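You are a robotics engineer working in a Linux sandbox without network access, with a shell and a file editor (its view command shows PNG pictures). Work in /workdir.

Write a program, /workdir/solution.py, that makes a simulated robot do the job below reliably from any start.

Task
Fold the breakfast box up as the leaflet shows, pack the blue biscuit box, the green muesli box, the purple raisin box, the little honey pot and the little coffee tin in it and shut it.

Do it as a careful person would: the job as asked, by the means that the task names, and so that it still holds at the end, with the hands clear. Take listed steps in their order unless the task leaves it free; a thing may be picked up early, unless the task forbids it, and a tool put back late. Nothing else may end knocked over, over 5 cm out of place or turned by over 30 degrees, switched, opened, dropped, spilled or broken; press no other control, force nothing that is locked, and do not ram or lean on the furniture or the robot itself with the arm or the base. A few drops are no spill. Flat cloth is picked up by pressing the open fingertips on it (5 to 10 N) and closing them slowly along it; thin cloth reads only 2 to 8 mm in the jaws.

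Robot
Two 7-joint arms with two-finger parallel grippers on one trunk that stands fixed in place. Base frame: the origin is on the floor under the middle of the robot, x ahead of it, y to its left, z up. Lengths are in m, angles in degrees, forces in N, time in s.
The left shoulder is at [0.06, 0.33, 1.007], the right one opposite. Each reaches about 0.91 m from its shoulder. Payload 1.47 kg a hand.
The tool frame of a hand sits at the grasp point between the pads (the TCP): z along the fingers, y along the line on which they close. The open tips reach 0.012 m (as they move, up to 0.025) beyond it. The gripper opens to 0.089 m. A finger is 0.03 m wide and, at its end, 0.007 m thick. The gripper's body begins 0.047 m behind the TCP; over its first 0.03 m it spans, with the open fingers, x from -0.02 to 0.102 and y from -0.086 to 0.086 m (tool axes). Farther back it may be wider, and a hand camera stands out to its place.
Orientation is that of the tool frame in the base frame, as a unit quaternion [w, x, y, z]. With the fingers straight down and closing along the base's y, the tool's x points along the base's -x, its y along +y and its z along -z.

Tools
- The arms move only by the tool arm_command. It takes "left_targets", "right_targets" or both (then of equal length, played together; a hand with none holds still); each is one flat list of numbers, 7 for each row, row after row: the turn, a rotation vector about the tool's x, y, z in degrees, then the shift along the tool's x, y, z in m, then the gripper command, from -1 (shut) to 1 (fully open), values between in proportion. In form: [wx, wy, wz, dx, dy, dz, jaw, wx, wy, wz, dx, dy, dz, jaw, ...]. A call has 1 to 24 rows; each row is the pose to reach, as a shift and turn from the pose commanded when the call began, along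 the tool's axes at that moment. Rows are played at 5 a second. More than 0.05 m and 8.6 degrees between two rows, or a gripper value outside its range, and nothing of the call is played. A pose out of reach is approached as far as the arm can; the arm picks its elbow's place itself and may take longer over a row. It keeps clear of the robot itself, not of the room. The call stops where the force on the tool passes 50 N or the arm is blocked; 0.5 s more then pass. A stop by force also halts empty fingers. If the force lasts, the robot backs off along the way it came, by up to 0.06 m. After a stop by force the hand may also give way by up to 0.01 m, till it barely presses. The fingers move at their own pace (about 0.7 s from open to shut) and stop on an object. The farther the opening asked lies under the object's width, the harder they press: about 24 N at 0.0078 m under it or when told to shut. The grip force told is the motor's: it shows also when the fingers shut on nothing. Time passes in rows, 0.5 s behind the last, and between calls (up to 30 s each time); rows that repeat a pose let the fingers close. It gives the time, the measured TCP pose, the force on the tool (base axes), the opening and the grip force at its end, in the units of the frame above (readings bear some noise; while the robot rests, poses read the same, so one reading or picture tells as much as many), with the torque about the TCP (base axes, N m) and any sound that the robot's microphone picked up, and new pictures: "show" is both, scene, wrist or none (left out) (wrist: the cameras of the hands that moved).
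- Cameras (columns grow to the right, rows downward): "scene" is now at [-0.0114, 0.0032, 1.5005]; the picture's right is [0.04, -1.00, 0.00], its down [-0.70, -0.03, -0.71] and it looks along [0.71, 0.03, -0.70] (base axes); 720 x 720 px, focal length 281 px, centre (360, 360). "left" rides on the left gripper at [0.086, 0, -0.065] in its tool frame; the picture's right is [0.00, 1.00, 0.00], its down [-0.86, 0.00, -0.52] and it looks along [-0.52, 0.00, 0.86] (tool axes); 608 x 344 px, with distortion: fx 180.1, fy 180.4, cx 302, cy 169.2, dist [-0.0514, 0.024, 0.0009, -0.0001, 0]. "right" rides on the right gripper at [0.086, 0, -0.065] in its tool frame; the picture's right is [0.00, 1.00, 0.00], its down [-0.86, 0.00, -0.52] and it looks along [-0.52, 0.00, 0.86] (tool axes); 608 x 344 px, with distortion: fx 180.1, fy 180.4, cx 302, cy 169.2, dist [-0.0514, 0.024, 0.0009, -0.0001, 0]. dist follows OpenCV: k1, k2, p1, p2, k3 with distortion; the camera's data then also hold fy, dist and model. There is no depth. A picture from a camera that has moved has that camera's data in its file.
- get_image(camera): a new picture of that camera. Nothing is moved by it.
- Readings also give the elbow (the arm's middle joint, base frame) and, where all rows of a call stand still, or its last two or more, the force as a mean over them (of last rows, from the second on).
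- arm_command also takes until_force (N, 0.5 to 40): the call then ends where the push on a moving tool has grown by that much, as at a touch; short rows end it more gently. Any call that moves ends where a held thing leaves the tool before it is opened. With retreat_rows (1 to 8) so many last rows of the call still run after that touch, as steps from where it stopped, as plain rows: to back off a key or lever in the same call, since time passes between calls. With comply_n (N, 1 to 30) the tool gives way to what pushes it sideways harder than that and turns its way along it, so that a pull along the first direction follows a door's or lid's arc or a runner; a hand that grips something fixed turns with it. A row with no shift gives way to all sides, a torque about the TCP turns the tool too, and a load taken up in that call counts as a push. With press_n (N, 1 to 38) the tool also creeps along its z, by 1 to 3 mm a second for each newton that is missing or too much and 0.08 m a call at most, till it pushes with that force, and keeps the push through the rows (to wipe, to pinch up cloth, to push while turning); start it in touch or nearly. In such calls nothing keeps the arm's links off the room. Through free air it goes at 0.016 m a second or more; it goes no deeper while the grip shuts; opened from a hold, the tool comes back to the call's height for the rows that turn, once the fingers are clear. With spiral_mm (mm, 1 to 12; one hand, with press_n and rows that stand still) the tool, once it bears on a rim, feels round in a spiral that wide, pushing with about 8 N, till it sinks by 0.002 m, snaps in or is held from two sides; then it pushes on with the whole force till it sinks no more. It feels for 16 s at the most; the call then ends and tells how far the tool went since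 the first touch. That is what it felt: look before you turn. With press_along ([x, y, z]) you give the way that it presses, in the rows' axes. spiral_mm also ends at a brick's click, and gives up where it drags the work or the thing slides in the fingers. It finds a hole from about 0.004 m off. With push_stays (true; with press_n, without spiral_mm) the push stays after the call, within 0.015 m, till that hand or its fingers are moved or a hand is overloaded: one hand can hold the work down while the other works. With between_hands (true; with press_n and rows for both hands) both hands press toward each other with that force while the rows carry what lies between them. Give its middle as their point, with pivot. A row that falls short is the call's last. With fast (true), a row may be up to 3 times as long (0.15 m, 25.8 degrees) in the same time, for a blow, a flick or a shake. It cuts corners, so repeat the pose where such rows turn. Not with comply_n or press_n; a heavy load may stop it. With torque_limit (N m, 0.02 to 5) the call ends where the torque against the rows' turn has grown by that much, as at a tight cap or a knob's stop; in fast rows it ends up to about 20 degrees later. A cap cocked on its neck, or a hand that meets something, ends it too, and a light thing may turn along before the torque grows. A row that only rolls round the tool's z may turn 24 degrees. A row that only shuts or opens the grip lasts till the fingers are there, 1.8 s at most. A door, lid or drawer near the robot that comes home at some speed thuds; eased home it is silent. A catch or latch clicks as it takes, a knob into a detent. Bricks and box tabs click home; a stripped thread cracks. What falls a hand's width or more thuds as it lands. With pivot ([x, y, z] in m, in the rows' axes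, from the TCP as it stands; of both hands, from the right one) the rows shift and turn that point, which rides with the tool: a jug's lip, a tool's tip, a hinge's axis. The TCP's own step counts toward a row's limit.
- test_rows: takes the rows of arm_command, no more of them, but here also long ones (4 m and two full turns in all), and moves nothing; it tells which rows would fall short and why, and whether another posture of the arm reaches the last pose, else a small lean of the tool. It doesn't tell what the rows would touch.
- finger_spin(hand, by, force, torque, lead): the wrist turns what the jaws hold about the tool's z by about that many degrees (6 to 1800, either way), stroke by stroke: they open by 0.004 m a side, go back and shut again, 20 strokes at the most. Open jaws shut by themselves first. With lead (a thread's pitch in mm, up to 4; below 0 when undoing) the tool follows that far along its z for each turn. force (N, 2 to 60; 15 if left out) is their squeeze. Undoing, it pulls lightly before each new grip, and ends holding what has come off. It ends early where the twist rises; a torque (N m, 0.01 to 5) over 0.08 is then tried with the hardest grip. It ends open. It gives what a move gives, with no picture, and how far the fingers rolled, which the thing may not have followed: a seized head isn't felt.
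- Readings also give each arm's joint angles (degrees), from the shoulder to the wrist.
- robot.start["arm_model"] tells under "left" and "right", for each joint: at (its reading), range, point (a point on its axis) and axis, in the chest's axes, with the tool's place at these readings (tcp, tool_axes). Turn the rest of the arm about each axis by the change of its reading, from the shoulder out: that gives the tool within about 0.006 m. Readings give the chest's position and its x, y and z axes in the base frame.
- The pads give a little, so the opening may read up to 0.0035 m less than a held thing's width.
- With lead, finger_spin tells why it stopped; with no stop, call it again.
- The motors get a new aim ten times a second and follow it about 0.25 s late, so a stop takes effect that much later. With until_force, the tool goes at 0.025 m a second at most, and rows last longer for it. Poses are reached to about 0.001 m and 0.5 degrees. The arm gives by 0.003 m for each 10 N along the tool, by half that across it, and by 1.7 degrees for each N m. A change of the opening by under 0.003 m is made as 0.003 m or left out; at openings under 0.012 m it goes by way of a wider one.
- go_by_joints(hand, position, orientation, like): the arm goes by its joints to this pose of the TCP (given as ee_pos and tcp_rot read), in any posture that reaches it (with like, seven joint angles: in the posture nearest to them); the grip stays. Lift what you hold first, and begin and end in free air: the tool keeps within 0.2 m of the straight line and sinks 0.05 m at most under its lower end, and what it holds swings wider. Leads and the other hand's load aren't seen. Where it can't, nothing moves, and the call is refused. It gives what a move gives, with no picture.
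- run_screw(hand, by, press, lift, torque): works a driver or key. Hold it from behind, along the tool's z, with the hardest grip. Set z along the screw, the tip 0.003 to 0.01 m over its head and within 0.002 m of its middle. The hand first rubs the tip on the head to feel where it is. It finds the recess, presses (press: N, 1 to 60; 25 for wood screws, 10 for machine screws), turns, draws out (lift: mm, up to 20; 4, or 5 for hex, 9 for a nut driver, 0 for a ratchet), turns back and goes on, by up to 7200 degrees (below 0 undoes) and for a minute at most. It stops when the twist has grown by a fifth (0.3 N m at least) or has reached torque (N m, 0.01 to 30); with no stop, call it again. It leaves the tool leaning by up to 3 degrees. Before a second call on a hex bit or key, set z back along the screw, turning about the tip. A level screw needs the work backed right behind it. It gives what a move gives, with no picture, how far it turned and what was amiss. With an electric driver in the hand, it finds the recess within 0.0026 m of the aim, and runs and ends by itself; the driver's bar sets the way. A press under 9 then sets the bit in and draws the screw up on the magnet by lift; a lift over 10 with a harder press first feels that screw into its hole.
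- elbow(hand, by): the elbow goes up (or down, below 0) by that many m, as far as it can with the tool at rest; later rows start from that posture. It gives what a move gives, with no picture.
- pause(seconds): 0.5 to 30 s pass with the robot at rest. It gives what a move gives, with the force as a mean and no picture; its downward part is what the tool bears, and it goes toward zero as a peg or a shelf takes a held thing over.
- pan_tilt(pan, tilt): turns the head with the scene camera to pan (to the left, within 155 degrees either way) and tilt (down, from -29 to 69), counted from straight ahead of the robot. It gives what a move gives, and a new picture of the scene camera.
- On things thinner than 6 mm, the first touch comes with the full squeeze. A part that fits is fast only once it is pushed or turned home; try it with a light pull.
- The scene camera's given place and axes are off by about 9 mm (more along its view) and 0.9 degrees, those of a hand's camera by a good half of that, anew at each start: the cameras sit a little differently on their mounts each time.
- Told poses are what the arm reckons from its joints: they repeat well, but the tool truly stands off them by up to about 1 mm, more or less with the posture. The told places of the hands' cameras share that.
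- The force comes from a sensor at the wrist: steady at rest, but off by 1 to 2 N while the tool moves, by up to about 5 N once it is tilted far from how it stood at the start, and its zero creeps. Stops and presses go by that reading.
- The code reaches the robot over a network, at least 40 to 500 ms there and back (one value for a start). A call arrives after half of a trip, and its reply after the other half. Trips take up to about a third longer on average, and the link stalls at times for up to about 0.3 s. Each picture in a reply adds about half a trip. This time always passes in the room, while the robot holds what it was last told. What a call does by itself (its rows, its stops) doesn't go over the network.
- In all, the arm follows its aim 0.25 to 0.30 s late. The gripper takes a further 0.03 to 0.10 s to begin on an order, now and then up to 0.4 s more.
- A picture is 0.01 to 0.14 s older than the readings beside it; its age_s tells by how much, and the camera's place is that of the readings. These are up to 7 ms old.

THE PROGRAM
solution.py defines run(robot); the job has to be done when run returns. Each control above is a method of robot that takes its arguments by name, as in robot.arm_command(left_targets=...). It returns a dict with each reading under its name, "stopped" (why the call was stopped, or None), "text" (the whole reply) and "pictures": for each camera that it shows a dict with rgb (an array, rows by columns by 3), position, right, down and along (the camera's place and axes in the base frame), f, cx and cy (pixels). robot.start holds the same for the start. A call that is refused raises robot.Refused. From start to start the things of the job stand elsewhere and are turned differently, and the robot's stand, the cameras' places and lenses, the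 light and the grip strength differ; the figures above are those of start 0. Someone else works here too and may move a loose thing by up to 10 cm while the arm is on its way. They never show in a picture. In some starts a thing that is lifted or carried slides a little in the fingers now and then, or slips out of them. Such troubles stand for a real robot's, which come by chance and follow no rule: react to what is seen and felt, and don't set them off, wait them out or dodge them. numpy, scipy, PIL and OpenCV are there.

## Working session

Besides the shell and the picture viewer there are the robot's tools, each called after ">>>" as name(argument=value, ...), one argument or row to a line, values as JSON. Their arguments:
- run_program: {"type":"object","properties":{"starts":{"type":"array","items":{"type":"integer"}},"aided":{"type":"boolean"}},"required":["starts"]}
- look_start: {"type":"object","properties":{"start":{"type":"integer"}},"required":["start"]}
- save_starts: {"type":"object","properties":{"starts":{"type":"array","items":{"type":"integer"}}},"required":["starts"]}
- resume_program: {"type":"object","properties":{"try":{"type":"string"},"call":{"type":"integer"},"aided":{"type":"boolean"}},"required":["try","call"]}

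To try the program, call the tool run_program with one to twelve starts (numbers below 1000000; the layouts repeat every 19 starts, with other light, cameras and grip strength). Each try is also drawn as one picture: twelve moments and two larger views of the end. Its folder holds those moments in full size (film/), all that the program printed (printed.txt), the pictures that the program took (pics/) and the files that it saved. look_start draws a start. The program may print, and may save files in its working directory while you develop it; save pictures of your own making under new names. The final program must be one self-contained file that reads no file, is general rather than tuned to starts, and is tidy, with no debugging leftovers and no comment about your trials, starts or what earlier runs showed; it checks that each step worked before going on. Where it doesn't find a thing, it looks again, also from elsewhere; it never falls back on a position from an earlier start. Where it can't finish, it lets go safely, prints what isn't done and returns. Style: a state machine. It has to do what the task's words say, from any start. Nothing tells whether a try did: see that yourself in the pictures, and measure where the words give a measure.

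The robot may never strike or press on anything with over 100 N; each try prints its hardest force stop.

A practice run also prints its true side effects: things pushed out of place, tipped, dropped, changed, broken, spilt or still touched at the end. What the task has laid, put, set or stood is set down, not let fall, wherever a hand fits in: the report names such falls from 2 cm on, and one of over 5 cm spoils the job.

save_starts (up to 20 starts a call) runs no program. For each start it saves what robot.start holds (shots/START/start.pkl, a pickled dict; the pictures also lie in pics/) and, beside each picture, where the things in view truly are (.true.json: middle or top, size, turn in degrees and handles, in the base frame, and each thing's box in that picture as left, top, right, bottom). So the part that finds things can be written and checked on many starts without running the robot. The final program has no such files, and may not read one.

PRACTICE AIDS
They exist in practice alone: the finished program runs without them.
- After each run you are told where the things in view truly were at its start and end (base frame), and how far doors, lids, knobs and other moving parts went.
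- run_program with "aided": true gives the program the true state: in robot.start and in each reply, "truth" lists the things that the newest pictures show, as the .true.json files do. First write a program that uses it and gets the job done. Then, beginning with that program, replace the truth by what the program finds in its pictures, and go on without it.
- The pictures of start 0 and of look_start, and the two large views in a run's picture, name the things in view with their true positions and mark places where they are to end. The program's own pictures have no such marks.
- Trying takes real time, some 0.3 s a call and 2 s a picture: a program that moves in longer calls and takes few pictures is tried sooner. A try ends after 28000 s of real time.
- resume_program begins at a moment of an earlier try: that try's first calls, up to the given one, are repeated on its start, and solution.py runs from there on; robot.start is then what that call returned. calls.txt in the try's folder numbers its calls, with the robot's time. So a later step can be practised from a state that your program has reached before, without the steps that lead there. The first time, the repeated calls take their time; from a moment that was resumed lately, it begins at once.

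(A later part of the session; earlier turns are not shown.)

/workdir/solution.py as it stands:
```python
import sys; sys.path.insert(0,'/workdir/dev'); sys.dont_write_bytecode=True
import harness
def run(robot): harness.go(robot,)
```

>>> run_program(
  starts=[165,161,150,171,163,164,166,167,168,170,173,184],
  aided=true,
)

```text
start 165: the program ran to its end; ended at 1301 s after 434 calls; force stops 0; side effects: none; picture: runs/062_start165/film.png
truly, at the start (base frame, m): breakfast box middle [0.633, -0.192, 0.741], turned 2.0 degrees; blue biscuit box middle [0.546, 0.18, 0.75], turned -77.0 degrees; breakfast box inside top [0.633, -0.191, 0.743], turned 2.0 degrees; green muesli box middle [0.762, -0.481, 0.75], turned 56.0 degrees; purple raisin box middle [0.676, 0.22, 0.749], turned 17.0 degrees; little honey pot middle [0.552, -0.433, 0.75], turned -21.0 degrees; little coffee tin middle [0.565, 0.356, 0.75], turned 105.0 degrees; breakfast box left front ear middle [0.509, -0.288, 0.741], turned to -0.0 degrees (shut 90.0, open 0.0); breakfast box inner wall middle [0.637, -0.34, 0.741], turned to -0.0 degrees (shut 90.0, open 0.0); breakfast box wall top middle [0.636, -0.313, 0.741], turned to -0.0 degrees (shut 90.0, open 0.0); breakfast box front wall middle [0.636, -0.284, 0.741], turned to -0.0 degrees (shut 90.0, open 0.0); breakfast box left side middle [0.506, -0.196, 0.741], turned to 0.0 degrees (shut 90.0, open 0.0); breakfast box left lid wing middle [0.513, -0.014, 0.741], turned to 0.0 degrees (shut 90.0, open 0.0); breakfast box lid flap middle [0.626, 0.068, 0.741], turned to 0.0 degrees (shut 90.0, open 0.0); breakfast box left back ear middle [0.504, -0.105, 0.741], turned to 0.0 degrees (shut 90.0, open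 0.0); breakfast box lid middle [0.628, -0.014, 0.741], turned to -0.0 degrees (shut 90.0, open 0.0)
truly, at the end (base frame, m): breakfast box middle [0.56, -0.1, 0.741], turned -1.0 degrees; blue biscuit box middle [0.519, -0.072, 0.753], turned 180.0 degrees; breakfast box inside top [0.56, -0.098, 0.743], turned -1.0 degrees; green muesli box middle [0.609, -0.076, 0.753], turned 0.0 degrees; purple raisin box middle [0.562, -0.124, 0.752], turned -1.0 degrees; little honey pot middle [0.624, -0.126, 0.753], turned -52.0 degrees; little coffee tin middle [0.499, -0.122, 0.753], turned -35.0 degrees; breakfast box wall top middle [0.56, -0.164, 0.792], turned to 86.6 degrees (shut 90.0, open 0.0); breakfast box left side middle [0.459, -0.099, 0.767], turned to 89.1 degrees (shut 90.0, open 0.0); breakfast box left lid wing middle [0.464, -0.096, 0.774], turned to 92.4 degrees (shut 90.0, open 0.0); breakfast box front wall middle [0.56, -0.167, 0.767], turned to 89.4 degrees (shut 90.0, open 0.0); breakfast box inner wall middle [0.56, -0.16, 0.767], turned to 92.6 degrees (shut 90.0, open 0.0); breakfast box lid flap middle [0.56, -0.156, 0.772], turned to 89.7 degrees (shut 90.0, open 0.0)
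truly, parts that move: breakfast box left front ear turns from 90 (shut) to 0 (open) degrees: -0 at the start, -0.6 to 144.9 on the way, 89.6 at the end; breakfast box inner wall turns from 90 (shut) to 0 (open) degrees: -0 at the start, -0 to 109.3 on the way, 92.6 at the end; breakfast box wall top turns from 90 (shut) to 0 (open) degrees: -0 at the start, -0 to 98.2 on the way, 86.6 at the end; breakfast box front wall turns from 90 (shut) to 0 (open) degrees: -0 at the start, -0.1 to 90.8 on the way, 89.4 at the end; breakfast box left side turns from 90 (shut) to 0 (open) degrees: 0 at the start, 0 to 134.5 on the way, 89.1 at the end; breakfast box left lid wing turns from 90 (shut) to 0 (open) degrees: 0 at the start, 0 to 155.8 on the way, 92.4 at the end; breakfast box lid flap turns from 90 (shut) to 0 (open) degrees: 0 at the start, -0.1 to 114.5 on the way, 89.7 at the end; breakfast box left back ear turns from 90 (shut) to 0 (open) degrees: 0 at the start, -0.6 to 153.5 on the way, 89.5 at the end

start 161: the program ran to its end; ended at 1237 s after 395 calls; force stops 0; side effects: none; picture: runs/062_start161/film.png
truly, at the start (base frame, m): breakfast box middle [0.5, -0.082, 0.741], turned -84.0 degrees; blue biscuit box middle [0.702, 0.236, 0.75], turned 6.0 degrees; breakfast box inside top [0.501, -0.081, 0.743], turned -84.0 degrees; green muesli box middle [0.622, -0.304, 0.75], turned -153.0 degrees; purple raisin box middle [0.582, 0.238, 0.749], turned 155.0 degrees; little honey pot middle [0.535, -0.399, 0.75], turned 70.0 degrees; little coffee tin middle [0.778, 0.092, 0.75], turned -45.0 degrees; breakfast box left side middle [0.487, 0.044, 0.741], turned to 0.0 degrees (shut 90.0, open 0.0); breakfast box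 left front ear middle [0.395, 0.035, 0.741], turned to -0.0 degrees (shut 90.0, open 0.0); breakfast box left back ear middle [0.578, 0.053, 0.741], turned to 0.0 degrees (shut 90.0, open 0.0); breakfast box right front ear middle [0.42, -0.217, 0.741], turned to -0.0 degrees (shut 90.0, open 0.0); breakfast box right side middle [0.512, -0.208, 0.741], turned to 0.0 degrees (shut 90.0, open 0.0); breakfast box front wall middle [0.408, -0.091, 0.741], turned to -0.0 degrees (shut 90.0, open 0.0); breakfast box wall top middle [0.38, -0.094, 0.741], turned to -0.0 degrees (shut 90.0, open 0.0); breakfast box left lid wing middle [0.669, 0.051, 0.741], turned to 0.0 degrees (shut 90.0, open 0.0); breakfast box inner wall middle [0.352, -0.096, 0.741], turned to -0.0 degrees (shut 90.0, open 0.0)
truly, at the end (base frame, m): breakfast box middle [0.49, -0.103, 0.741], turned 0.0 degrees; blue biscuit box middle [0.446, -0.08, 0.753], turned 0.0 degrees; breakfast box inside top [0.49, -0.102, 0.743], turned 0.0 degrees; purple raisin box middle [0.49, -0.129, 0.752], turned 179.0 degrees; little coffee tin middle [0.427, -0.129, 0.753], turned -25.0 degrees; breakfast box wall top middle [0.49, -0.167, 0.792], turned to 87.0 degrees (shut 90.0, open 0.0); breakfast box front wall middle [0.49, -0.17, 0.767], turned to 89.4 degrees (shut 90.0, open 0.0); breakfast box inner wall middle [0.49, -0.163, 0.767], turned to 92.2 degrees (shut 90.0, open 0.0); breakfast box lid flap middle [0.49, -0.159, 0.772], turned to 88.2 degrees (shut 90.0, open 0.0); breakfast box left side middle [0.389, -0.103, 0.767], turned to 89.3 degrees (shut 90.0, open 0.0); breakfast box left lid wing middle [0.394, -0.099, 0.773], turned to 93.0 degrees (shut 90.0, open 0.0); breakfast box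 lid middle [0.49, -0.097, 0.792], turned to 91.6 degrees (shut 90.0, open 0.0); breakfast box left back ear middle [0.417, -0.039, 0.767], turned to 89.5 degrees (shut 90.0, open 0.0)
truly, parts that move: breakfast box left side turns from 90 (shut) to 0 (open) degrees: 0 at the start, 0 to 136.6 on the way, 89.3 at the end; breakfast box left front ear turns from 90 (shut) to 0 (open) degrees: -0 at the start, -4.2 to 144 on the way, 89.6 at the end; breakfast box left back ear turns from 90 (shut) to 0 (open) degrees: 0 at the start, -4.2 to 152.6 on the way, 89.5 at the end; breakfast box right front ear turns from 90 (shut) to 0 (open) degrees: -0 at the start, -2.8 to 143.3 on the way, 89.6 at the end; breakfast box right side turns from 90 (shut) to 0 (open) degrees: 0 at the start, 0 to 135.8 on the way, 89.2 at the end; breakfast box front wall turns from 90 (shut) to 0 (open) degrees: -0 at the start, -0.1 to 90.7 on the way, 89.4 at the end; breakfast box wall top turns from 90 (shut) to 0 (open) degrees: -0 at the start, -0 to 98.2 on the way, 87 at the end; breakfast box left lid wing turns from 90 (shut) to 0 (open) degrees: 0 at the start, 0 to 156.6 on the way, 93 at the end

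start 150: the program ran to its end; ended at 1099 s after 387 calls; force stops 0; side effects: none; picture: runs/062_start150/film.png
truly, at the start (base frame, m): breakfast box middle [0.591, -0.033, 0.741], turned -114.0 degrees; blue biscuit box middle [0.449, 0.244, 0.75], turned 31.0 degrees; breakfast box inside top [0.592, -0.033, 0.743], turned -114.0 degrees; green muesli box middle [0.381, -0.17, 0.75], turned 170.0 degrees; purple raisin box middle [0.694, 0.329, 0.749], turned 101.0 degrees; little honey pot middle [0.46, -0.189, 0.75], turned 82.0 degrees; little coffee tin middle [0.536, 0.198, 0.75], turned 71.0 degrees; breakfast box right front ear middle [0.454, -0.109, 0.741], turned to -0.0 degrees (shut 90.0, open 0.0); breakfast box right side middle [0.538, -0.148, 0.741], turned to 0.0 degrees (shut 90.0, open 0.0); breakfast box front wall middle [0.507, 0.005, 0.741], turned to -0.0 degrees (shut 90.0, open 0.0); breakfast box wall top middle [0.481, 0.017, 0.741], turned to -0.0 degrees (shut 90.0, open 0.0); breakfast box inner wall middle [0.456, 0.029, 0.741], turned to -0.0 degrees (shut 90.0, open 0.0); breakfast box right back ear middle [0.621, -0.185, 0.741], turned to 0.0 degrees (shut 90.0, open 0.0); breakfast box left front ear middle [0.559, 0.121, 0.741], turned to -0.0 degrees (shut 90.0, open 0.0); breakfast box back wall middle [0.674, -0.071, 0.741], turned to -0.0 degrees (shut 90.0, open 0.0); breakfast box right lid wing middle [0.708, -0.213, 0.741], turned to 0.0 degrees (shut 90.0, open 0.0)
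truly, at the end (base frame, m): breakfast box middle [0.489, -0.106, 0.741], turned -1.0 degrees; blue biscuit box middle [0.446, -0.084, 0.753], turned -1.0 degrees; breakfast box inside top [0.489, -0.104, 0.743], turned -1.0 degrees; green muesli box middle [0.536, -0.08, 0.753], turned 180.0 degrees; purple raisin box middle [0.49, -0.13, 0.752], turned -1.0 degrees; little honey pot middle [0.551, -0.133, 0.753], turned 52.0 degrees; little coffee tin middle [0.427, -0.133, 0.753], turned 10.0 degrees; breakfast box wall top middle [0.489, -0.169, 0.792], turned to 88.3 degrees (shut 90.0, open 0.0); breakfast box front wall middle [0.489, -0.172, 0.767], turned to 89.4 degrees (shut 90.0, open 0.0); breakfast box inner wall middle [0.489, -0.165, 0.767], turned to 90.9 degrees (shut 90.0, open 0.0); breakfast box lid flap middle [0.489, -0.161, 0.772], turned to 87.5 degrees (shut 90.0, open 0.0); breakfast box left side middle [0.388, -0.104, 0.767], turned to 89.4 degrees (shut 90.0, open 0.0); breakfast box left lid wing middle [0.393, -0.1, 0.773], turned to 92.9 degrees (shut 90.0, open 0.0); breakfast box lid middle [0.489, -0.098, 0.792], turned to 92.1 degrees (shut 90.0, open 0.0); breakfast box left back ear middle [0.416, -0.041, 0.767], turned to 89.4 degrees (shut 90.0, open 0.0)
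truly, parts that move: breakfast box right front ear turns from 90 (shut) to 0 (open) degrees: -0 at the start, -1.7 to 143.2 on the way, 89.6 at the end; breakfast box right side turns from 90 (shut) to 0 (open) degrees: 0 at the start, 0 to 135.1 on the way, 89.3 at the end; breakfast box front wall turns from 90 (shut) to 0 (open) degrees: -0 at the start, -0.1 to 90.8 on the way, 89.4 at the end; breakfast box wall top turns from 90 (shut) to 0 (open) degrees: -0 at the start, -0 to 98.2 on the way, 88.3 at the end; breakfast box inner wall turns from 90 (shut) to 0 (open) degrees: -0 at the start, -0 to 108.7 on the way, 90.9 at the end; breakfast box right back ear turns from 90 (shut) to 0 (open) degrees: 0 at the start, -1.6 to 151.3 on the way, 89.4 at the end; breakfast box left front ear turns from 90 (shut) to 0 (open) degrees: -0 at the start, -1.8 to 145.2 on the way, 89.6 at the end; breakfast box back wall turns from 90 (shut) to 0 (open) degrees: -0 at the start, -1.6 to 90.5 on the way, 87.4 at the end

start 171: the program ran to its end; ended at 1219 s after 437 calls; force stops 0; side effects: none; picture: runs/062_start171/film.png
truly, at the start (base frame, m): breakfast box middle [0.688, -0.184, 0.741], turned 69.0 degrees; blue biscuit box middle [0.635, 0.131, 0.75], turned -9.0 degrees; breakfast box inside top [0.686, -0.183, 0.743], turned 69.0 degrees; green muesli box middle [0.705, -0.433, 0.75], turned 91.0 degrees; purple raisin box middle [0.58, 0.374, 0.749], turned -167.0 degrees; little honey pot middle [0.623, -0.404, 0.75], turned 122.0 degrees; little coffee tin middle [0.615, 0.241, 0.75], turned -127.0 degrees; breakfast box left lid wing middle [0.477, -0.227, 0.741], turned to 0.0 degrees (shut 90.0, open 0.0);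 breakfast box left back ear middle [0.557, -0.269, 0.741], turned to 0.0 degrees (shut 90.0, open 0.0); breakfast box lid middle [0.521, -0.12, 0.741], turned to -0.0 degrees (shut 90.0, open 0.0); breakfast box back wall middle [0.602, -0.151, 0.741], turned to -0.0 degrees (shut 90.0, open 0.0); breakfast box lid flap middle [0.445, -0.091, 0.741], turned to 0.0 degrees (shut 90.0, open 0.0); breakfast box left side middle [0.642, -0.302, 0.741], turned to 0.0 degrees (shut 90.0, open 0.0); breakfast box right lid wing middle [0.56, -0.011, 0.741], turned to 0.0 degrees (shut 90.0, open 0.0); breakfast box right back ear middle [0.648, -0.033, 0.741], turned to 0.0 degrees (shut 90.0, open 0.0); breakfast box left front ear middle [0.729, -0.335, 0.741], turned to -0.0 degrees (shut 90.0, open 0.0)
truly, at the end (base frame, m): breakfast box middle [0.561, -0.104, 0.741], turned -1.0 degrees; blue biscuit box middle [0.519, -0.079, 0.753], turned -1.0 degrees; breakfast box inside top [0.561, -0.102, 0.743], turned -1.0 degrees; green muesli box middle [0.609, -0.081, 0.753], turned -1.0 degrees; purple raisin box middle [0.562, -0.131, 0.752], turned 179.0 degrees; little honey pot middle [0.625, -0.13, 0.753], turned 92.0 degrees; little coffee tin middle [0.5, -0.131, 0.753], turned 34.0 degrees; breakfast box wall top middle [0.561, -0.167, 0.792], turned to 86.0 degrees (shut 90.0, open 0.0); breakfast box left side middle [0.459, -0.103, 0.767], turned to 89.3 degrees (shut 90.0, open 0.0); breakfast box left lid wing middle [0.465, -0.099, 0.773], turned to 91.1 degrees (shut 90.0, open 0.0); breakfast box front wall middle [0.561, -0.171, 0.767], turned to 89.4 degrees (shut 90.0, open 0.0); breakfast box inner wall middle [0.561, -0.164, 0.767], turned to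 93.1 degrees (shut 90.0, open 0.0); breakfast box lid flap middle [0.561, -0.159, 0.77], turned to 87.3 degrees (shut 90.0, open 0.0)
truly, parts that move: breakfast box left lid wing turns from 90 (shut) to 0 (open) degrees: 0 at the start, 0 to 153.9 on the way, 91.1 at the end; breakfast box left back ear turns from 90 (shut) to 0 (open) degrees: 0 at the start, -2.2 to 152.8 on the way, 89.4 at the end; breakfast box lid turns from 90 (shut) to 0 (open) degrees: -0 at the start, -0.6 to 92.4 on the way, 92.4 at the end; breakfast box back wall turns from 90 (shut) to 0 (open) degrees: -0 at the start, -1.4 to 90.5 on the way, 87.9 at the end; breakfast box lid flap turns from 90 (shut) to 0 (open) degrees: 0 at the start, 0 to 113.5 on the way, 87.3 at the end; breakfast box left side turns from 90 (shut) to 0 (open) degrees: 0 at the start, 0 to 135.5 on the way, 89.3 at the end; breakfast box right lid wing turns from 90 (shut) to 0 (open) degrees: 0 at the start, 0 to 152.1 on the way, 89.8 at the end; breakfast box right back ear turns from 90 (shut) to 0 (open) degrees: 0 at the start, -0.7 to 151 on the way, 89.4 at the end

start 163: the program ran to its end; ended at 1177 s after 411 calls; force stops 0; side effects: none; picture: runs/062_start163/film.png
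truly, at the start (base frame, m): breakfast box middle [0.586, 0.031, 0.741], turned -98.0 degrees; blue biscuit box middle [0.504, 0.311, 0.75], turned 95.0 degrees; breakfast box inside top [0.588, 0.031, 0.743], turned -98.0 degrees; green muesli box middle [0.773, -0.315, 0.75], turned 84.0 degrees; purple raisin box middle [0.711, 0.213, 0.749], turned 43.0 degrees; little honey pot middle [0.785, -0.402, 0.75], turned -39.0 degrees; little coffee tin middle [0.635, 0.349, 0.75], turned -98.0 degrees; breakfast box left front ear middle [0.512, 0.169, 0.741], turned to -0.0 degrees (shut 90.0, open 0.0); breakfast box inner wall middle [0.44, 0.052, 0.741], turned to -0.0 degrees (shut 90.0, open 0.0); breakfast box wall top middle [0.467, 0.048, 0.741], turned to -0.0 degrees (shut 90.0, open 0.0); breakfast box front wall middle [0.495, 0.044, 0.741], turned to -0.0 degrees (shut 90.0, open 0.0); breakfast box left side middle [0.604, 0.157, 0.741], turned to 0.0 degrees (shut 90.0, open 0.0); breakfast box left back ear middle [0.694, 0.144, 0.741], turned to 0.0 degrees (shut 90.0, open 0.0)
truly, at the end (base frame, m): breakfast box middle [0.56, -0.102, 0.741], turned 0.0 degrees; blue biscuit box middle [0.518, -0.078, 0.753], turned 0.0 degrees; breakfast box inside top [0.56, -0.101, 0.743], turned 0.0 degrees; green muesli box middle [0.606, -0.079, 0.753], turned 0.0 degrees; purple raisin box middle [0.56, -0.129, 0.752], turned 0.0 degrees; little honey pot middle [0.623, -0.129, 0.753], turned -69.0 degrees; little coffee tin middle [0.496, -0.128, 0.753], turned -165.0 degrees; breakfast box wall top middle [0.559, -0.166, 0.792], turned to 85.8 degrees (shut 90.0, open 0.0); breakfast box left side middle [0.458, -0.102, 0.767], turned to 89.1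 degrees (shut 90.0, open 0.0); breakfast box left lid wing middle [0.463, -0.099, 0.774], turned to 92.4 degrees (shut 90.0, open 0.0); breakfast box front wall middle [0.559, -0.169, 0.767], turned to 89.4 degrees (shut 90.0, open 0.0); breakfast box inner wall middle [0.559, -0.162, 0.767], turned to 93.4 degrees (shut 90.0, open 0.0); breakfast box lid flap middle [0.559, -0.158, 0.772], turned to 88.8 degrees (shut 90.0, open 0.0)
truly, parts that move: breakfast box left front ear turns from 90 (shut) to 0 (open) degrees: -0 at the start, -1.4 to 145.8 on the way, 89.6 at the end; breakfast box inner wall turns from 90 (shut) to 0 (open) degrees: -0 at the start, -0 to 109.7 on the way, 93.4 at the end; breakfast box wall top turns from 90 (shut) to 0 (open) degrees: -0 at the start, -0 to 97.9 on the way, 85.8 at the end; breakfast box front wall turns from 90 (shut) to 0 (open) degrees: -0 at the start, -0.3 to 90.8 on the way, 89.4 at the end; breakfast box left side turns from 90 (shut) to 0 (open) degrees: 0 at the start, 0 to 135 on the way, 89.1 at the end; breakfast box left back ear turns from 90 (shut) to 0 (open) degrees: 0 at the start, -1.4 to 151.4 on the way, 89.5 at the end; breakfast box right front ear turns from 90 (shut) to 0 (open) degrees: -0 at the start, -2.5 to 142.8 on the way, 89.6 at the end; breakfast box back wall turns from 90 (shut) to 0 (open) degrees: -0 at the start, -1.4 to 90.5 on the way, 88.3 at the end

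start 164: the program ran to its end; ended at 1207 s after 391 calls; force stops 0; side effects: none; picture: runs/062_start164/film.png
truly, at the start (base frame, m): breakfast box middle [0.563, -0.067, 0.741], turned -105.0 degrees; blue biscuit box middle [0.465, 0.262, 0.75], turned -152.0 degrees; breakfast box inside top [0.564, -0.068, 0.743], turned -105.0 degrees; green muesli box middle [0.786, -0.328, 0.75], turned -38.0 degrees; purple raisin box middle [0.497, 0.175, 0.749], turned -71.0 degrees; little honey pot middle [0.627, -0.491, 0.75], turned -101.0 degrees; little coffee tin middle [0.606, 0.177, 0.75], turned 144.0 degrees; breakfast box right side middle [0.529, -0.189, 0.741], turned to 0.0 degrees (shut 90.0, open 0.0); breakfast box left front ear middle [0.507, 0.079, 0.741], turned to -0.0 degrees (shut 90.0, open 0.0); breakfast box right back ear middle [0.617, -0.213, 0.741], turned to 0.0 degrees (shut 90.0, open 0.0); breakfast box right front ear middle [0.44, -0.164, 0.741], turned to -0.0 degrees (shut 90.0, open 0.0); breakfast box right lid wing middle [0.707, -0.227, 0.741], turned to 0.0 degrees (shut 90.0, open 0.0); breakfast box left side middle [0.596, 0.055, 0.741], turned to 0.0 degrees (shut 90.0, open 0.0); breakfast box inner wall middle [0.42, -0.028, 0.741], turned to -0.0 degrees (shut 90.0, open 0.0); breakfast box wall top middle [0.447, -0.035, 0.741], turned to -0.0 degrees (shut 90.0, open 0.0); breakfast box front wall middle [0.474, -0.043, 0.741], turned to -0.0 degrees (shut 90.0, open 0.0)
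truly, at the end (base frame, m): breakfast box middle [0.511, -0.102, 0.741], turned -1.0 degrees; blue biscuit box middle [0.469, -0.077, 0.753], turned 179.0 degrees; breakfast box inside top [0.511, -0.1, 0.743], turned -1.0 degrees; green muesli box middle [0.559, -0.078, 0.753], turned -1.0 degrees; purple raisin box middle [0.511, -0.129, 0.752], turned 178.0 degrees; little honey pot middle [0.574, -0.128, 0.753], turned -132.0 degrees; little coffee tin middle [0.45, -0.127, 0.753], turned 83.0 degrees; breakfast box wall top middle [0.51, -0.165, 0.792], turned to 86.7 degrees (shut 90.0, open 0.0); breakfast box front wall middle [0.51, -0.169, 0.767], turned to 89.4 degrees (shut 90.0, open 0.0); breakfast box inner wall middle [0.51, -0.162, 0.767], turned to 92.5 degrees (shut 90.0, open 0.0); breakfast box lid flap middle [0.51, -0.158, 0.772], turned to 89.4 degrees (shut 90.0, open 0.0); breakfast box left side middle [0.409, -0.1, 0.767], turned to 89.1 degrees (shut 90.0, open 0.0); breakfast box left lid wing middle [0.415, -0.097, 0.774], turned to 92.6 degrees (shut 90.0, open 0.0); breakfast box lid middle [0.511, -0.096, 0.792], turned to 90.5 degrees (shut 90.0, open 0.0)
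truly, parts that move: breakfast box right side turns from 90 (shut) to 0 (open) degrees: 0 at the start, 0 to 135.5 on the way, 89.1 at the end; breakfast box left front ear turns from 90 (shut) to 0 (open) degrees: -0 at the start, -2.7 to 145.4 on the way, 89.6 at the end; breakfast box right back ear turns from 90 (shut) to 0 (open) degrees: 0 at the start, -2.2 to 152.9 on the way, 89.5 at the end; breakfast box right front ear turns from 90 (shut) to 0 (open) degrees: -0 at the start, -2.2 to 145.3 on the way, 89.6 at the end; breakfast box right lid wing turns from 90 (shut) to 0 (open) degrees: 0 at the start, 0 to 149.7 on the way, 88.6 at the end; breakfast box left side turns from 90 (shut) to 0 (open) degrees: 0 at the start, 0 to 135.8 on the way, 89.1 at the end; breakfast box inner wall turns from 90 (shut) to 0 (open) degrees: -0 at the start, -0 to 108.9 on the way, 92.5 at the end; breakfast box wall top turns from 90 (shut) to 0 (open) degrees: -0 at the start, -0 to 98.1 on the way, 86.7 at the end

start 166: the program ran to its end; ended at 1185 s after 380 calls; force stops 0; side effects: none; picture: runs/062_start166/film.png
truly, at the start (base frame, m): breakfast box middle [0.552, -0.001, 0.741], turned -119.0 degrees; blue biscuit box middle [0.481, 0.444, 0.75], turned 45.0 degrees; breakfast box inside top [0.554, -0.002, 0.743], turned -119.0 degrees; green muesli box middle [0.61, -0.371, 0.75], turned 8.0 degrees; purple raisin box middle [0.66, 0.207, 0.749], turned 97.0 degrees; little honey pot middle [0.576, -0.233, 0.75], turned 44.0 degrees; little coffee tin middle [0.674, 0.373, 0.75], turned 117.0 degrees; breakfast box left front ear middle [0.533, 0.155, 0.741], turned to -0.0 degrees (shut 90.0, open 0.0); breakfast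 box inner wall middle [0.423, 0.071, 0.741], turned to -0.0 degrees (shut 90.0, open 0.0); breakfast box right front ear middle [0.41, -0.066, 0.741], turned to -0.0 degrees (shut 90.0, open 0.0); breakfast box wall top middle [0.447, 0.058, 0.741], turned to -0.0 degrees (shut 90.0, open 0.0); breakfast box front wall middle [0.472, 0.044, 0.741], turned to -0.0 degrees (shut 90.0, open 0.0); breakfast box right side middle [0.49, -0.111, 0.741], turned to 0.0 degrees (shut 90.0, open 0.0); breakfast box left side middle [0.614, 0.11, 0.741], turned to 0.0 degrees (shut 90.0, open 0.0); breakfast box right back ear middle [0.57, -0.156, 0.741], turned to 0.0 degrees (shut 90.0, open 0.0); breakfast box back wall middle [0.632, -0.045, 0.741], turned to -0.0 degrees (shut 90.0, open 0.0)
truly, at the end (base frame, m): breakfast box middle [0.508, -0.104, 0.741], turned -1.0 degrees; blue biscuit box middle [0.466, -0.076, 0.753], turned -1.0 degrees; breakfast box inside top [0.508, -0.102, 0.743], turned -1.0 degrees; green muesli box middle [0.556, -0.08, 0.753], turned -1.0 degrees; purple raisin box middle [0.509, -0.129, 0.752], turned -1.0 degrees; little honey pot middle [0.571, -0.131, 0.753], turned 13.0 degrees; little coffee tin middle [0.446, -0.128, 0.753], turned 57.0 degrees; breakfast box wall top middle [0.507, -0.167, 0.792], turned to 87.2 degrees (shut 90.0, open 0.0); breakfast box front wall middle [0.507, -0.171, 0.767], turned to 89.4 degrees (shut 90.0, open 0.0); breakfast box lid flap middle [0.507, -0.16, 0.773], turned to 89.7 degrees (shut 90.0, open 0.0); breakfast box inner wall middle [0.507, -0.164, 0.767], turned to 92.0 degrees (shut 90.0, open 0.0); breakfast box left side middle [0.406, -0.103, 0.767], turned to 89.1 degrees (shut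 90.0, open 0.0); breakfast box left lid wing middle [0.412, -0.1, 0.774], turned to 93.9 degrees (shut 90.0, open 0.0); breakfast box lid middle [0.508, -0.098, 0.792], turned to 90.2 degrees (shut 90.0, open 0.0)
truly, parts that move: breakfast box left front ear turns from 90 (shut) to 0 (open) degrees: -0 at the start, -3.5 to 145.2 on the way, 89.6 at the end; breakfast box inner wall turns from 90 (shut) to 0 (open) degrees: -0 at the start, -0 to 108.6 on the way, 92 at the end; breakfast box right front ear turns from 90 (shut) to 0 (open) degrees: -0 at the start, -2.3 to 143.9 on the way, 89.6 at the end; breakfast box wall top turns from 90 (shut) to 0 (open) degrees: -0 at the start, -0 to 97.9 on the way, 87.2 at the end; breakfast box front wall turns from 90 (shut) to 0 (open) degrees: -0 at the start, -0.1 to 90.8 on the way, 89.4 at the end; breakfast box right side turns from 90 (shut) to 0 (open) degrees: 0 at the start, 0 to 135.6 on the way, 89.1 at the end; breakfast box left side turns from 90 (shut) to 0 (open) degrees: 0 at the start, 0 to 136.3 on the way, 89.1 at the end; breakfast box right back ear turns from 90 (shut) to 0 (open) degrees: 0 at the start, -2.3 to 153.2 on the way, 89.5 at the end

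start 167: the program ran to its end; ended at 1188 s after 422 calls; force stops 0; side effects: none; picture: runs/062_start167/film.png
truly, at the start (base frame, m): breakfast box middle [0.531, -0.179, 0.741], turned -106.0 degrees; blue biscuit box middle [0.613, 0.145, 0.75], turned -113.0 degrees; breakfast box inside top [0.533, -0.18, 0.743], turned -106.0 degrees; green muesli box middle [0.671, -0.461, 0.75], turned -156.0 degrees; purple raisin box middle [0.442, 0.134, 0.749], turned -132.0 degrees; little honey pot middle [0.499, -0.415, 0.75], turned 127.0 degrees; little coffee tin middle [0.635, 0.034, 0.75], turned -65.0 degrees; breakfast box right front ear middle [0.408, -0.276, 0.741], turned to -0.0 degrees (shut 90.0, open 0.0); breakfast box wall top middle [0.415, -0.147, 0.741], turned to -0.0 degrees (shut 90.0, open 0.0); breakfast box inner wall middle [0.389, -0.139, 0.741], turned to -0.0 degrees (shut 90.0, open 0.0); breakfast box right side middle [0.497, -0.301, 0.741], turned to 0.0 degrees (shut 90.0, open 0.0); breakfast box front wall middle [0.443, -0.155, 0.741], turned to -0.0 degrees (shut 90.0, open 0.0); breakfast box left front ear middle [0.476, -0.033, 0.741], turned to -0.0 degrees (shut 90.0, open 0.0); breakfast box left side middle [0.565, -0.057, 0.741], turned to 0.0 degrees (shut 90.0, open 0.0); breakfast box right back ear middle [0.585, -0.326, 0.741], turned to 0.0 degrees (shut 90.0, open 0.0); breakfast box back wall middle [0.62, -0.204, 0.741], turned to -0.0 degrees (shut 90.0, open 0.0)
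truly, at the end (base frame, m): breakfast box middle [0.488, -0.102, 0.741], turned 0.0 degrees; blue biscuit box middle [0.446, -0.077, 0.753], turned 179.0 degrees; breakfast box inside top [0.488, -0.1, 0.743], turned 0.0 degrees; green muesli box middle [0.537, -0.079, 0.753], turned -1.0 degrees; purple raisin box middle [0.49, -0.127, 0.752], turned 179.0 degrees; little honey pot middle [0.552, -0.129, 0.753], turned 97.0 degrees; little coffee tin middle [0.427, -0.129, 0.753], turned 154.0 degrees; breakfast box wall top middle [0.487, -0.166, 0.792], turned to 87.3 degrees (shut 90.0, open 0.0); breakfast box front wall middle [0.487, -0.169, 0.767], turned to 89.4 degrees (shut 90.0, open 0.0); breakfast box inner wall middle [0.487, -0.162, 0.767], turned to 91.9 degrees (shut 90.0, open 0.0); breakfast box lid flap middle [0.487, -0.157, 0.77], turned to 87.0 degrees (shut 90.0, open 0.0); breakfast box left side middle [0.386, -0.101, 0.767], turned to 89.3 degrees (shut 90.0, open 0.0); breakfast box left lid wing middle [0.391, -0.097, 0.773], turned to 92.0 degrees (shut 90.0, open 0.0); breakfast box lid middle [0.488, -0.095, 0.791], turned to 92.7 degrees (shut 90.0, open 0.0); breakfast box left back ear middle [0.414, -0.038, 0.767], turned to 89.4 degrees (shut 90.0, open 0.0)
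truly, parts that move: breakfast box right front ear turns from 90 (shut) to 0 (open) degrees: -0 at the start, -2.3 to 144.8 on the way, 89.6 at the end; breakfast box wall top turns from 90 (shut) to 0 (open) degrees: -0 at the start, -0 to 98.3 on the way, 87.3 at the end; breakfast box inner wall turns from 90 (shut) to 0 (open) degrees: -0 at the start, -0 to 108.6 on the way, 91.9 at the end; breakfast box right side turns from 90 (shut) to 0 (open) degrees: 0 at the start, 0 to 135.5 on the way, 89.3 at the end; breakfast box front wall turns from 90 (shut) to 0 (open) degrees: -0 at the start, -0.5 to 90.7 on the way, 89.4 at the end; breakfast box left front ear turns from 90 (shut) to 0 (open) degrees: -0 at the start, -3.7 to 143.8 on the way, 89.6 at the end; breakfast box left side turns from 90 (shut) to 0 (open) degrees: 0 at the start, 0 to 136.3 on the way, 89.3 at the end; breakfast box right back ear turns from 90 (shut) to 0 (open) degrees: 0 at the start, -2.2 to 153.3 on the way, 89.4 at the end

start 168: the program ran to its end; ended at 1084 s after 370 calls; force stops 0; side effects: none; picture: runs/062_start168/film.png
truly, at the start (base frame, m): breakfast box middle [0.553, 0.071, 0.741], turned -106.0 degrees; blue biscuit box middle [0.521, 0.355, 0.75], turned 18.0 degrees; breakfast box inside top [0.554, 0.071, 0.743], turned -106.0 degrees; green muesli box middle [0.723, -0.302, 0.75], turned 89.0 degrees; purple raisin box middle [0.641, 0.411, 0.749], turned 34.0 degrees; little honey pot middle [0.534, -0.218, 0.75], turned 148.0 degrees; little coffee tin middle [0.723, 0.251, 0.75], turned 178.0 degrees; breakfast box right front ear middle [0.429, -0.025, 0.741], turned to -0.0 degrees (shut 90.0, open 0.0);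 breakfast box right side middle [0.518, -0.051, 0.741], turned to 0.0 degrees (shut 90.0, open 0.0); breakfast box right back ear middle [0.605, -0.076, 0.741], turned to 0.0 degrees (shut 90.0, open 0.0); breakfast box left front ear middle [0.499, 0.218, 0.741], turned to -0.0 degrees (shut 90.0, open 0.0); breakfast box front wall middle [0.464, 0.096, 0.741], turned to -0.0 degrees (shut 90.0, open 0.0); breakfast box left side middle [0.588, 0.193, 0.741], turned to 0.0 degrees (shut 90.0, open 0.0); breakfast box wall top middle [0.437, 0.104, 0.741], turned to -0.0 degrees (shut 90.0, open 0.0); breakfast box inner wall middle [0.41, 0.112, 0.741], turned to -0.0 degrees (shut 90.0, open 0.0); breakfast box right lid wing middle [0.695, -0.09, 0.741], turned to 0.0 degrees (shut 90.0, open 0.0)
truly, at the end (base frame, m): breakfast box middle [0.509, -0.104, 0.741], turned -1.0 degrees; blue biscuit box middle [0.468, -0.075, 0.753], turned -1.0 degrees; breakfast box inside top [0.509, -0.102, 0.743], turned -1.0 degrees; green muesli box middle [0.558, -0.08, 0.753], turned -1.0 degrees; purple raisin box middle [0.51, -0.128, 0.752], turned -1.0 degrees; little honey pot middle [0.573, -0.132, 0.753], turned 118.0 degrees; little coffee tin middle [0.448, -0.125, 0.753], turned 176.0 degrees; breakfast box wall top middle [0.509, -0.167, 0.792], turned to 86.1 degrees (shut 90.0, open 0.0); breakfast box front wall middle [0.508, -0.171, 0.767], turned to 89.4 degrees (shut 90.0, open 0.0); breakfast box lid flap middle [0.509, -0.159, 0.774], turned to 89.2 degrees (shut 90.0, open 0.0); breakfast box inner wall middle [0.509, -0.164, 0.767], turned to 93.0 degrees (shut 90.0, open 0.0); breakfast box left side middle [0.407, -0.103, 0.767], turned to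 89.1 degrees (shut 90.0, open 0.0); breakfast box left lid wing middle [0.413, -0.099, 0.775], turned to 92.5 degrees (shut 90.0, open 0.0); breakfast box lid middle [0.509, -0.097, 0.793], turned to 90.4 degrees (shut 90.0, open 0.0)
truly, parts that move: breakfast box right front ear turns from 90 (shut) to 0 (open) degrees: -0 at the start, -1.7 to 144.8 on the way, 89.6 at the end; breakfast box right side turns from 90 (shut) to 0 (open) degrees: 0 at the start, 0 to 135.2 on the way, 89.1 at the end; breakfast box right back ear turns from 90 (shut) to 0 (open) degrees: 0 at the start, -1.7 to 153.4 on the way, 89.4 at the end; breakfast box left front ear turns from 90 (shut) to 0 (open) degrees: -0 at the start, -2.5 to 142.9 on the way, 89.6 at the end; breakfast box front wall turns from 90 (shut) to 0 (open) degrees: -0 at the start, -0.1 to 90.7 on the way, 89.4 at the end; breakfast box left side turns from 90 (shut) to 0 (open) degrees: 0 at the start, 0 to 135.7 on the way, 89.1 at the end; breakfast box wall top turns from 90 (shut) to 0 (open) degrees: -0 at the start, -0 to 98 on the way, 86.1 at the end; breakfast box inner wall turns from 90 (shut) to 0 (open) degrees: -0 at the start, -0 to 108.6 on the way, 93 at the end

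start 170: the program ran to its end; ended at 1211 s after 387 calls; force stops 0; side effects: none; picture: runs/062_start170/film.png
truly, at the start (base frame, m): breakfast box middle [0.6, -0.204, 0.741], turned 153.0 degrees; blue biscuit box middle [0.629, 0.071, 0.75], turned 133.0 degrees; breakfast box inside top [0.599, -0.206, 0.743], turned 153.0 degrees; green muesli box middle [0.719, -0.528, 0.75], turned 98.0 degrees; purple raisin box middle [0.718, 0.039, 0.749], turned 41.0 degrees; little honey pot middle [0.411, -0.489, 0.75], turned -41.0 degrees; little coffee tin middle [0.423, 0.042, 0.75], turned 68.0 degrees; breakfast box right front ear middle [0.529, -0.064, 0.741], turned to -0.0 degrees (shut 90.0, open 0.0); breakfast box right side middle [0.487, -0.147, 0.741], turned to 0.0 degrees (shut 90.0, open 0.0); breakfast box right lid wing middle [0.415, -0.313, 0.741], turned to 0.0 degrees (shut 90.0, open 0.0); breakfast box right back ear middle [0.446, -0.228, 0.741], turned to 0.0 degrees (shut 90.0, open 0.0); breakfast box wall top middle [0.655, -0.097, 0.741], turned to -0.0 degrees (shut 90.0, open 0.0); breakfast box inner wall middle [0.667, -0.072, 0.741], turned to -0.0 degrees (shut 90.0, open 0.0); breakfast box front wall middle [0.642, -0.122, 0.741], turned to -0.0 degrees (shut 90.0, open 0.0); breakfast box lid middle [0.519, -0.363, 0.741], turned to -0.0 degrees (shut 90.0, open 0.0); breakfast box back wall middle [0.559, -0.286, 0.741], turned to -0.0 degrees (shut 90.0, open 0.0)
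truly, at the end (base frame, m): breakfast box middle [0.491, -0.104, 0.741], turned -1.0 degrees; blue biscuit box middle [0.449, -0.076, 0.753], turned -1.0 degrees; breakfast box inside top [0.491, -0.102, 0.743], turned -1.0 degrees; green muesli box middle [0.536, -0.078, 0.753], turned 179.0 degrees; purple raisin box middle [0.49, -0.128, 0.752], turned 179.0 degrees; little honey pot middle [0.553, -0.132, 0.753], turned -72.0 degrees; little coffee tin middle [0.428, -0.128, 0.753], turned 7.0 degrees; breakfast box wall top middle [0.49, -0.167, 0.792], turned to 86.7 degrees (shut 90.0, open 0.0); breakfast box front wall middle [0.49, -0.171, 0.767], turned to 89.4 degrees (shut 90.0, open 0.0); breakfast box inner wall middle [0.49, -0.163, 0.767], turned to 92.5 degrees (shut 90.0, open 0.0); breakfast box lid flap middle [0.49, -0.159, 0.771], turned to 88.0 degrees (shut 90.0, open 0.0); breakfast box left side middle [0.389, -0.102, 0.767], turned to 89.2 degrees (shut 90.0, open 0.0); breakfast box left lid wing middle [0.395, -0.099, 0.773], turned to 91.3 degrees (shut 90.0, open 0.0); breakfast box lid middle [0.491, -0.097, 0.792], turned to 91.7 degrees (shut 90.0, open 0.0); breakfast box left back ear middle [0.418, -0.039, 0.767], turned to 89.4 degrees (shut 90.0, open 0.0)
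truly, parts that move: breakfast box right front ear turns from 90 (shut) to 0 (open) degrees: -0 at the start, -0.5 to 142.6 on the way, 89.6 at the end; breakfast box right side turns from 90 (shut) to 0 (open) degrees: 0 at the start, 0 to 134.4 on the way, 89.2 at the end; breakfast box right lid wing turns from 90 (shut) to 0 (open) degrees: 0 at the start, 0 to 149.5 on the way, 88.5 at the end; breakfast box right back ear turns from 90 (shut) to 0 (open) degrees: 0 at the start, -0.5 to 151.5 on the way, 89.4 at the end; breakfast box wall top turns from 90 (shut) to 0 (open) degrees: -0 at the start, -0 to 98.3 on the way, 86.7 at the end; breakfast box inner wall turns from 90 (shut) to 0 (open) degrees: -0 at the start, -0 to 109.1 on the way, 92.5 at the end; breakfast box front wall turns from 90 (shut) to 0 (open) degrees: -0 at the start, -0.1 to 90.8 on the way, 89.4 at the end; breakfast box lid turns from 90 (shut) to 0 (open) degrees: -0 at the start, -0.6 to 91.7 on the way, 91.7 at the end

start 173: the program ran to its end; ended at 1231 s after 406 calls; force stops 0; side effects: none; picture: runs/062_start173/film.png
truly, at the start (base frame, m): breakfast box middle [0.577, 0.0, 0.741], turned -63.0 degrees; blue biscuit box middle [0.582, 0.315, 0.75], turned -3.0 degrees; breakfast box inside top [0.578, 0.001, 0.743], turned -63.0 degrees; green muesli box middle [0.678, -0.27, 0.75], turned 75.0 degrees; purple raisin box middle [0.727, 0.345, 0.749], turned -114.0 degrees; little honey pot middle [0.819, -0.132, 0.75], turned -147.0 degrees; little coffee tin middle [0.843, 0.34, 0.75], turned 98.0 degrees; breakfast box inner wall middle [0.445, -0.067, 0.741], turned to -0.0 degrees (shut 90.0, open 0.0); breakfast box wall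 top middle [0.47, -0.054, 0.741], turned to -0.0 degrees (shut 90.0, open 0.0); breakfast box right front ear middle [0.552, -0.154, 0.741], turned to -0.0 degrees (shut 90.0, open 0.0); breakfast box front wall middle [0.495, -0.041, 0.741], turned to -0.0 degrees (shut 90.0, open 0.0); breakfast box left side middle [0.519, 0.113, 0.741], turned to 0.0 degrees (shut 90.0, open 0.0); breakfast box left front ear middle [0.437, 0.071, 0.741], turned to -0.0 degrees (shut 90.0, open 0.0); breakfast box right side middle [0.635, -0.112, 0.741], turned to 0.0 degrees (shut 90.0, open 0.0); breakfast box left back ear middle [0.6, 0.155, 0.741], turned to 0.0 degrees (shut 90.0, open 0.0); breakfast box left lid wing middle [0.686, 0.186, 0.741], turned to 0.0 degrees (shut 90.0, open 0.0)
truly, at the end (base frame, m): breakfast box middle [0.558, -0.103, 0.741], turned -1.0 degrees; blue biscuit box middle [0.517, -0.077, 0.753], turned -1.0 degrees; breakfast box inside top [0.558, -0.102, 0.743], turned -1.0 degrees; green muesli box middle [0.606, -0.078, 0.753], turned 0.0 degrees; purple raisin box middle [0.56, -0.129, 0.752], turned 180.0 degrees; little honey pot middle [0.621, -0.13, 0.753], turned -179.0 degrees; little coffee tin middle [0.497, -0.126, 0.753], turned 77.0 degrees; breakfast box wall top middle [0.557, -0.167, 0.792], turned to 86.4 degrees (shut 90.0, open 0.0); breakfast box left side middle [0.456, -0.102, 0.767], turned to 89.4 degrees (shut 90.0, open 0.0); breakfast box left lid wing middle [0.461, -0.098, 0.773], turned to 90.5 degrees (shut 90.0, open 0.0); breakfast box front wall middle [0.557, -0.17, 0.767], turned to 89.4 degrees (shut 90.0, open 0.0); breakfast box inner wall middle [0.557, -0.163, 0.767], turned to 92.8 degrees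 (shut 90.0, open 0.0); breakfast box lid flap middle [0.557, -0.159, 0.771], turned to 87.2 degrees (shut 90.0, open 0.0)
truly, parts that move: breakfast box inner wall turns from 90 (shut) to 0 (open) degrees: -0 at the start, -0 to 108.3 on the way, 92.8 at the end; breakfast box wall top turns from 90 (shut) to 0 (open) degrees: -0 at the start, -0.3 to 98.4 on the way, 86.4 at the end; breakfast box right front ear turns from 90 (shut) to 0 (open) degrees: -0 at the start, -1.8 to 144 on the way, 89.6 at the end; breakfast box front wall turns from 90 (shut) to 0 (open) degrees: -0 at the start, -0.1 to 90.8 on the way, 89.4 at the end; breakfast box left side turns from 90 (shut) to 0 (open) degrees: 0 at the start, 0 to 135.7 on the way, 89.4 at the end; breakfast box left front ear turns from 90 (shut) to 0 (open) degrees: -0 at the start, -2.6 to 143.1 on the way, 89.6 at the end; breakfast box right side turns from 90 (shut) to 0 (open) degrees: 0 at the start, 0 to 135.2 on the way, 89.2 at the end; breakfast box left back ear turns from 90 (shut) to 0 (open) degrees: 0 at the start, -2.5 to 152.5 on the way, 89.4 at the end

start 184: the program ran to its end; ended at 1229 s after 441 calls; force stops 0; side effects: none; picture: runs/062_start184/film.png
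truly, at the start (base frame, m): breakfast box middle [0.633, -0.192, 0.741], turned 2.0 degrees; blue biscuit box middle [0.546, 0.18, 0.75], turned -77.0 degrees; breakfast box inside top [0.633, -0.191, 0.743], turned 2.0 degrees; green muesli box middle [0.762, -0.481, 0.75], turned 56.0 degrees; purple raisin box middle [0.676, 0.22, 0.749], turned 17.0 degrees; little honey pot middle [0.552, -0.433, 0.75], turned -21.0 degrees; little coffee tin middle [0.565, 0.356, 0.75], turned 105.0 degrees; breakfast box left side middle [0.506, -0.196, 0.741], turned to 0.0 degrees (shut 90.0, open 0.0); breakfast box left front ear middle [0.509, -0.288, 0.741], turned to -0.0 degrees (shut 90.0, open 0.0); breakfast box left lid wing middle [0.513, -0.014, 0.741], turned to 0.0 degrees (shut 90.0, open 0.0); breakfast box left back ear middle [0.504, -0.105, 0.741], turned to 0.0 degrees (shut 90.0, open 0.0); breakfast box lid flap middle [0.626, 0.068, 0.741], turned to 0.0 degrees (shut 90.0, open 0.0); breakfast box lid middle [0.628, -0.014, 0.741], turned to -0.0 degrees (shut 90.0, open 0.0); breakfast box front wall middle [0.636, -0.284, 0.741], turned to -0.0 degrees (shut 90.0, open 0.0); breakfast box wall top middle [0.636, -0.313, 0.741], turned to -0.0 degrees (shut 90.0, open 0.0); breakfast box back wall middle [0.631, -0.101, 0.741], turned to -0.0 degrees (shut 90.0, open 0.0)
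truly, at the end (base frame, m): breakfast box middle [0.555, -0.102, 0.741], turned 0.0 degrees; blue biscuit box middle [0.514, -0.073, 0.753], turned 179.0 degrees; breakfast box inside top [0.555, -0.1, 0.743], turned 0.0 degrees; green muesli box middle [0.604, -0.076, 0.753], turned -1.0 degrees; purple raisin box middle [0.556, -0.126, 0.752], turned -1.0 degrees; little honey pot middle [0.619, -0.129, 0.753], turned -52.0 degrees; little coffee tin middle [0.494, -0.125, 0.753], turned 52.0 degrees; breakfast box wall top middle [0.555, -0.165, 0.792], turned to 85.0 degrees (shut 90.0, open 0.0); breakfast box left side middle [0.454, -0.101, 0.767], turned to 89.2 degrees (shut 90.0, open 0.0); breakfast box left lid wing middle [0.459, -0.098, 0.773], turned to 91.6 degrees (shut 90.0, open 0.0); breakfast box front wall middle [0.555, -0.168, 0.767], turned to 89.4 degrees (shut 90.0, open 0.0); breakfast box inner wall middle [0.555, -0.161, 0.768], turned to 94.2 degrees (shut 90.0, open 0.0); breakfast box lid flap middle [0.555, -0.158, 0.771], turned to 89.1 degrees (shut 90.0, open 0.0)
truly, parts that move: breakfast box left side turns from 90 (shut) to 0 (open) degrees: 0 at the start, 0 to 134.3 on the way, 89.2 at the end; breakfast box left front ear turns from 90 (shut) to 0 (open) degrees: -0 at the start, -0.3 to 144.2 on the way, 89.6 at the end; breakfast box left lid wing turns from 90 (shut) to 0 (open) degrees: 0 at the start, 0 to 154.6 on the way, 91.6 at the end; breakfast box left back ear turns from 90 (shut) to 0 (open) degrees: 0 at the start, -0.3 to 151.5 on the way, 89.5 at the end; breakfast box lid flap turns from 90 (shut) to 0 (open) degrees: 0 at the start, -0.3 to 114 on the way, 89.1 at the end; breakfast box lid turns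 from 90 (shut) to 0 (open) degrees: -0 at the start, -0.3 to 90.9 on the way, 90.9 at the end; breakfast box front wall turns from 90 (shut) to 0 (open) degrees: -0 at the start, -0.1 to 90.7 on the way, 89.4 at the end; breakfast box wall top turns from 90 (shut) to 0 (open) degrees: -0 at the start, -0.1 to 97.5 on the way, 85 at the end
```

```bash
cd /workdir && cp dev/main.py solution.py && cp dev/main.py v/main_062.py && rm -rf v/src_062 && cp -r src v/src_062 && python3 dev/scan.py '062_*' | cut -c1-520; for r in runs/062_*; do echo $r posture $(grep -c take_posture $r/log.txt); done | tr '\n' ';'
```

```text
# 062_start150 The box is folded, packed and shut. end t=1099 real=2249 cpu=62
   table 0.7404 | 183:front_wall:(right hand): left | 196:front_wall:F34 | 196:front_wall:heard: click, click | 197:front_wall:F33 | 377:shutting:(right hand): left
   err [2.2 1.9 0.6] angles  tries {'honey': 2, 'muesli': 2, 'coffee': 2, 'the': 3}
# 062_start161 The box is folded, packed and shut. end t=1236 real=2531 cpu=69
   table 0.7406 | 157:front_wall:F32 | 157:front_wall:heard: click, click | 158:front_wall:F32 | 171:back_wall:travelF5 | 172:back_wall:travelF5 | Trouble in packing the things: the left hand has not got hold | 385:shutting:(right hand): left
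   err [2.7 2.1 0.5] angles  tries {'the': 4, 'coffee': 2, 'biscuit': 2}
# 062_start163 The box is folded, packed and shut. end t=1177 real=2367 cpu=67
   table 0.7397 | 170:front_wall:(right hand): left | 179:front_wall:heard: click, click
   err [2.4 2.  0.7] angles lbE=85/90 tries {'raisin': 2, 'the': 5, 'muesli': 2, 'honey': 2}
# 062_start164 The box is folded, packed and shut. end t=1207 real=2497 cpu=65
   table 0.7393 | 182:front_wall:heard: click, click | 183:front_wall:F31
   err [2.7 1.5 0.7] angles lbE=85/90 tries {'raisin': 2, 'coffee': 2, 'the': 4, 'muesli': 2}
# 062_start165 The box is folded, packed and shut. end t=1301 real=2570 cpu=76
   table 0.7409 | 40:sides:(right hand): left | 207:front_wall:heard: click, click | 382:packing:(left hand): left | Trouble in packing the things: the little coffee tin slipped out of the fingers | 383:packing:(left hand): touch
   err [1.6 2.  0.6] angles rbE=83/88 rbE=83/90 tries {'the': 8, 'biscuit': 2, 'muesli': 2, 'coffee': 2}
# 062_start166 The box is folded, packed and shut. end t=1185 real=2380 cpu=60
   table 0.7401 | 171:front_wall:(right hand): left | 180:front_wall:F32 | 180:front_wall:heard: click, click | 181:front_wall:F31 | 369:shutting:(right hand): left
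   err [1.3 1.5 0.6] angles  tries {'raisin': 2, 'honey': 2, 'the': 4}
# 062_start167 The box is folded, packed and shut. end t=1188 real=2486 cpu=66
   table 0.7405 | 205:front_wall:heard: click, click | 326:packing:(left hand): left | Trouble in packing the things: the blue biscuit box slipped out of the fingers | 366:packing:(left hand): left | Trouble in packing the things: the little coffee tin slipped out of the fingers
   err [2.4 3.2 0.6] angles  tries {'biscuit': 3, 'raisin': 2, 'coffee': 3, 'the': 3}
# 062_start168 The box is folded, packed and shut. end t=1084 real=2229 cpu=60
   table 0.7405 | 172:front_wall:heard: click, click
   err [2.5 2.1 0.8] angles  tries {'honey': 2, 'the': 4}
# 062_start170 The box is folded, packed and shut. end t=1211 real=2518 cpu=63
   table 0.7406 | 181:front_wall:heard: click, click | 195:back_wall:travelF5
   err [1.3 2.2 1. ] angles  tries {'biscuit': 2, 'coffee': 2, 'the': 3, 'raisin': 3}
# 062_start171 The box is folded, packed and shut. end t=1219 real=2415 cpu=73
   table 0.7399 | 210:front_wall:heard: click, click | 375:packing:(left hand): left | Trouble in packing the things: the little coffee tin slipped out of the fingers | 388:packing:(left hand): left | Trouble in packing the things: the little coffee tin slipped out of the fingers | 389:packing:(left hand): touch
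   err [2.5 2.5 0.7] angles rbE=84/89 tries {'biscuit': 2, 'the': 7, 'coffee': 4}
# 062_start173 The box is folded, packed and shut. end t=1231 real=2408 cpu=68
   table 0.7407 | 174:front_wall:heard: click, click
   err [2.5 3.6 0.4] angles  tries {'muesli': 2, 'the': 6, 'honey': 2, 'coffee': 2}
# 062_start184 The box is folded, packed and shut. end t=1229 real=2489 cpu=79
   table 0.7403 | 202:front_wall:(right hand): left | 211:front_wall:heard: click, click | Trouble in packing the things: the right hand has not got hold
   err [1.4 1.4 0.9] angles rbE=85/90 lbE=85/90 tries {'the': 9, 'biscuit': 2, 'muesli': 3}
runs/062_start150 posture 5;runs/062_start161 posture 4;runs/062_start163 posture 3;runs/062_start164 posture 4;runs/062_start165 posture 2;runs/062_start166 posture 4;runs/062_start167 posture 5;runs/062_start168 posture 2;runs/062_start170 posture 3;runs/062_start171 posture 3;runs/062_start173 posture 2;runs/062_start184 posture 3;
```

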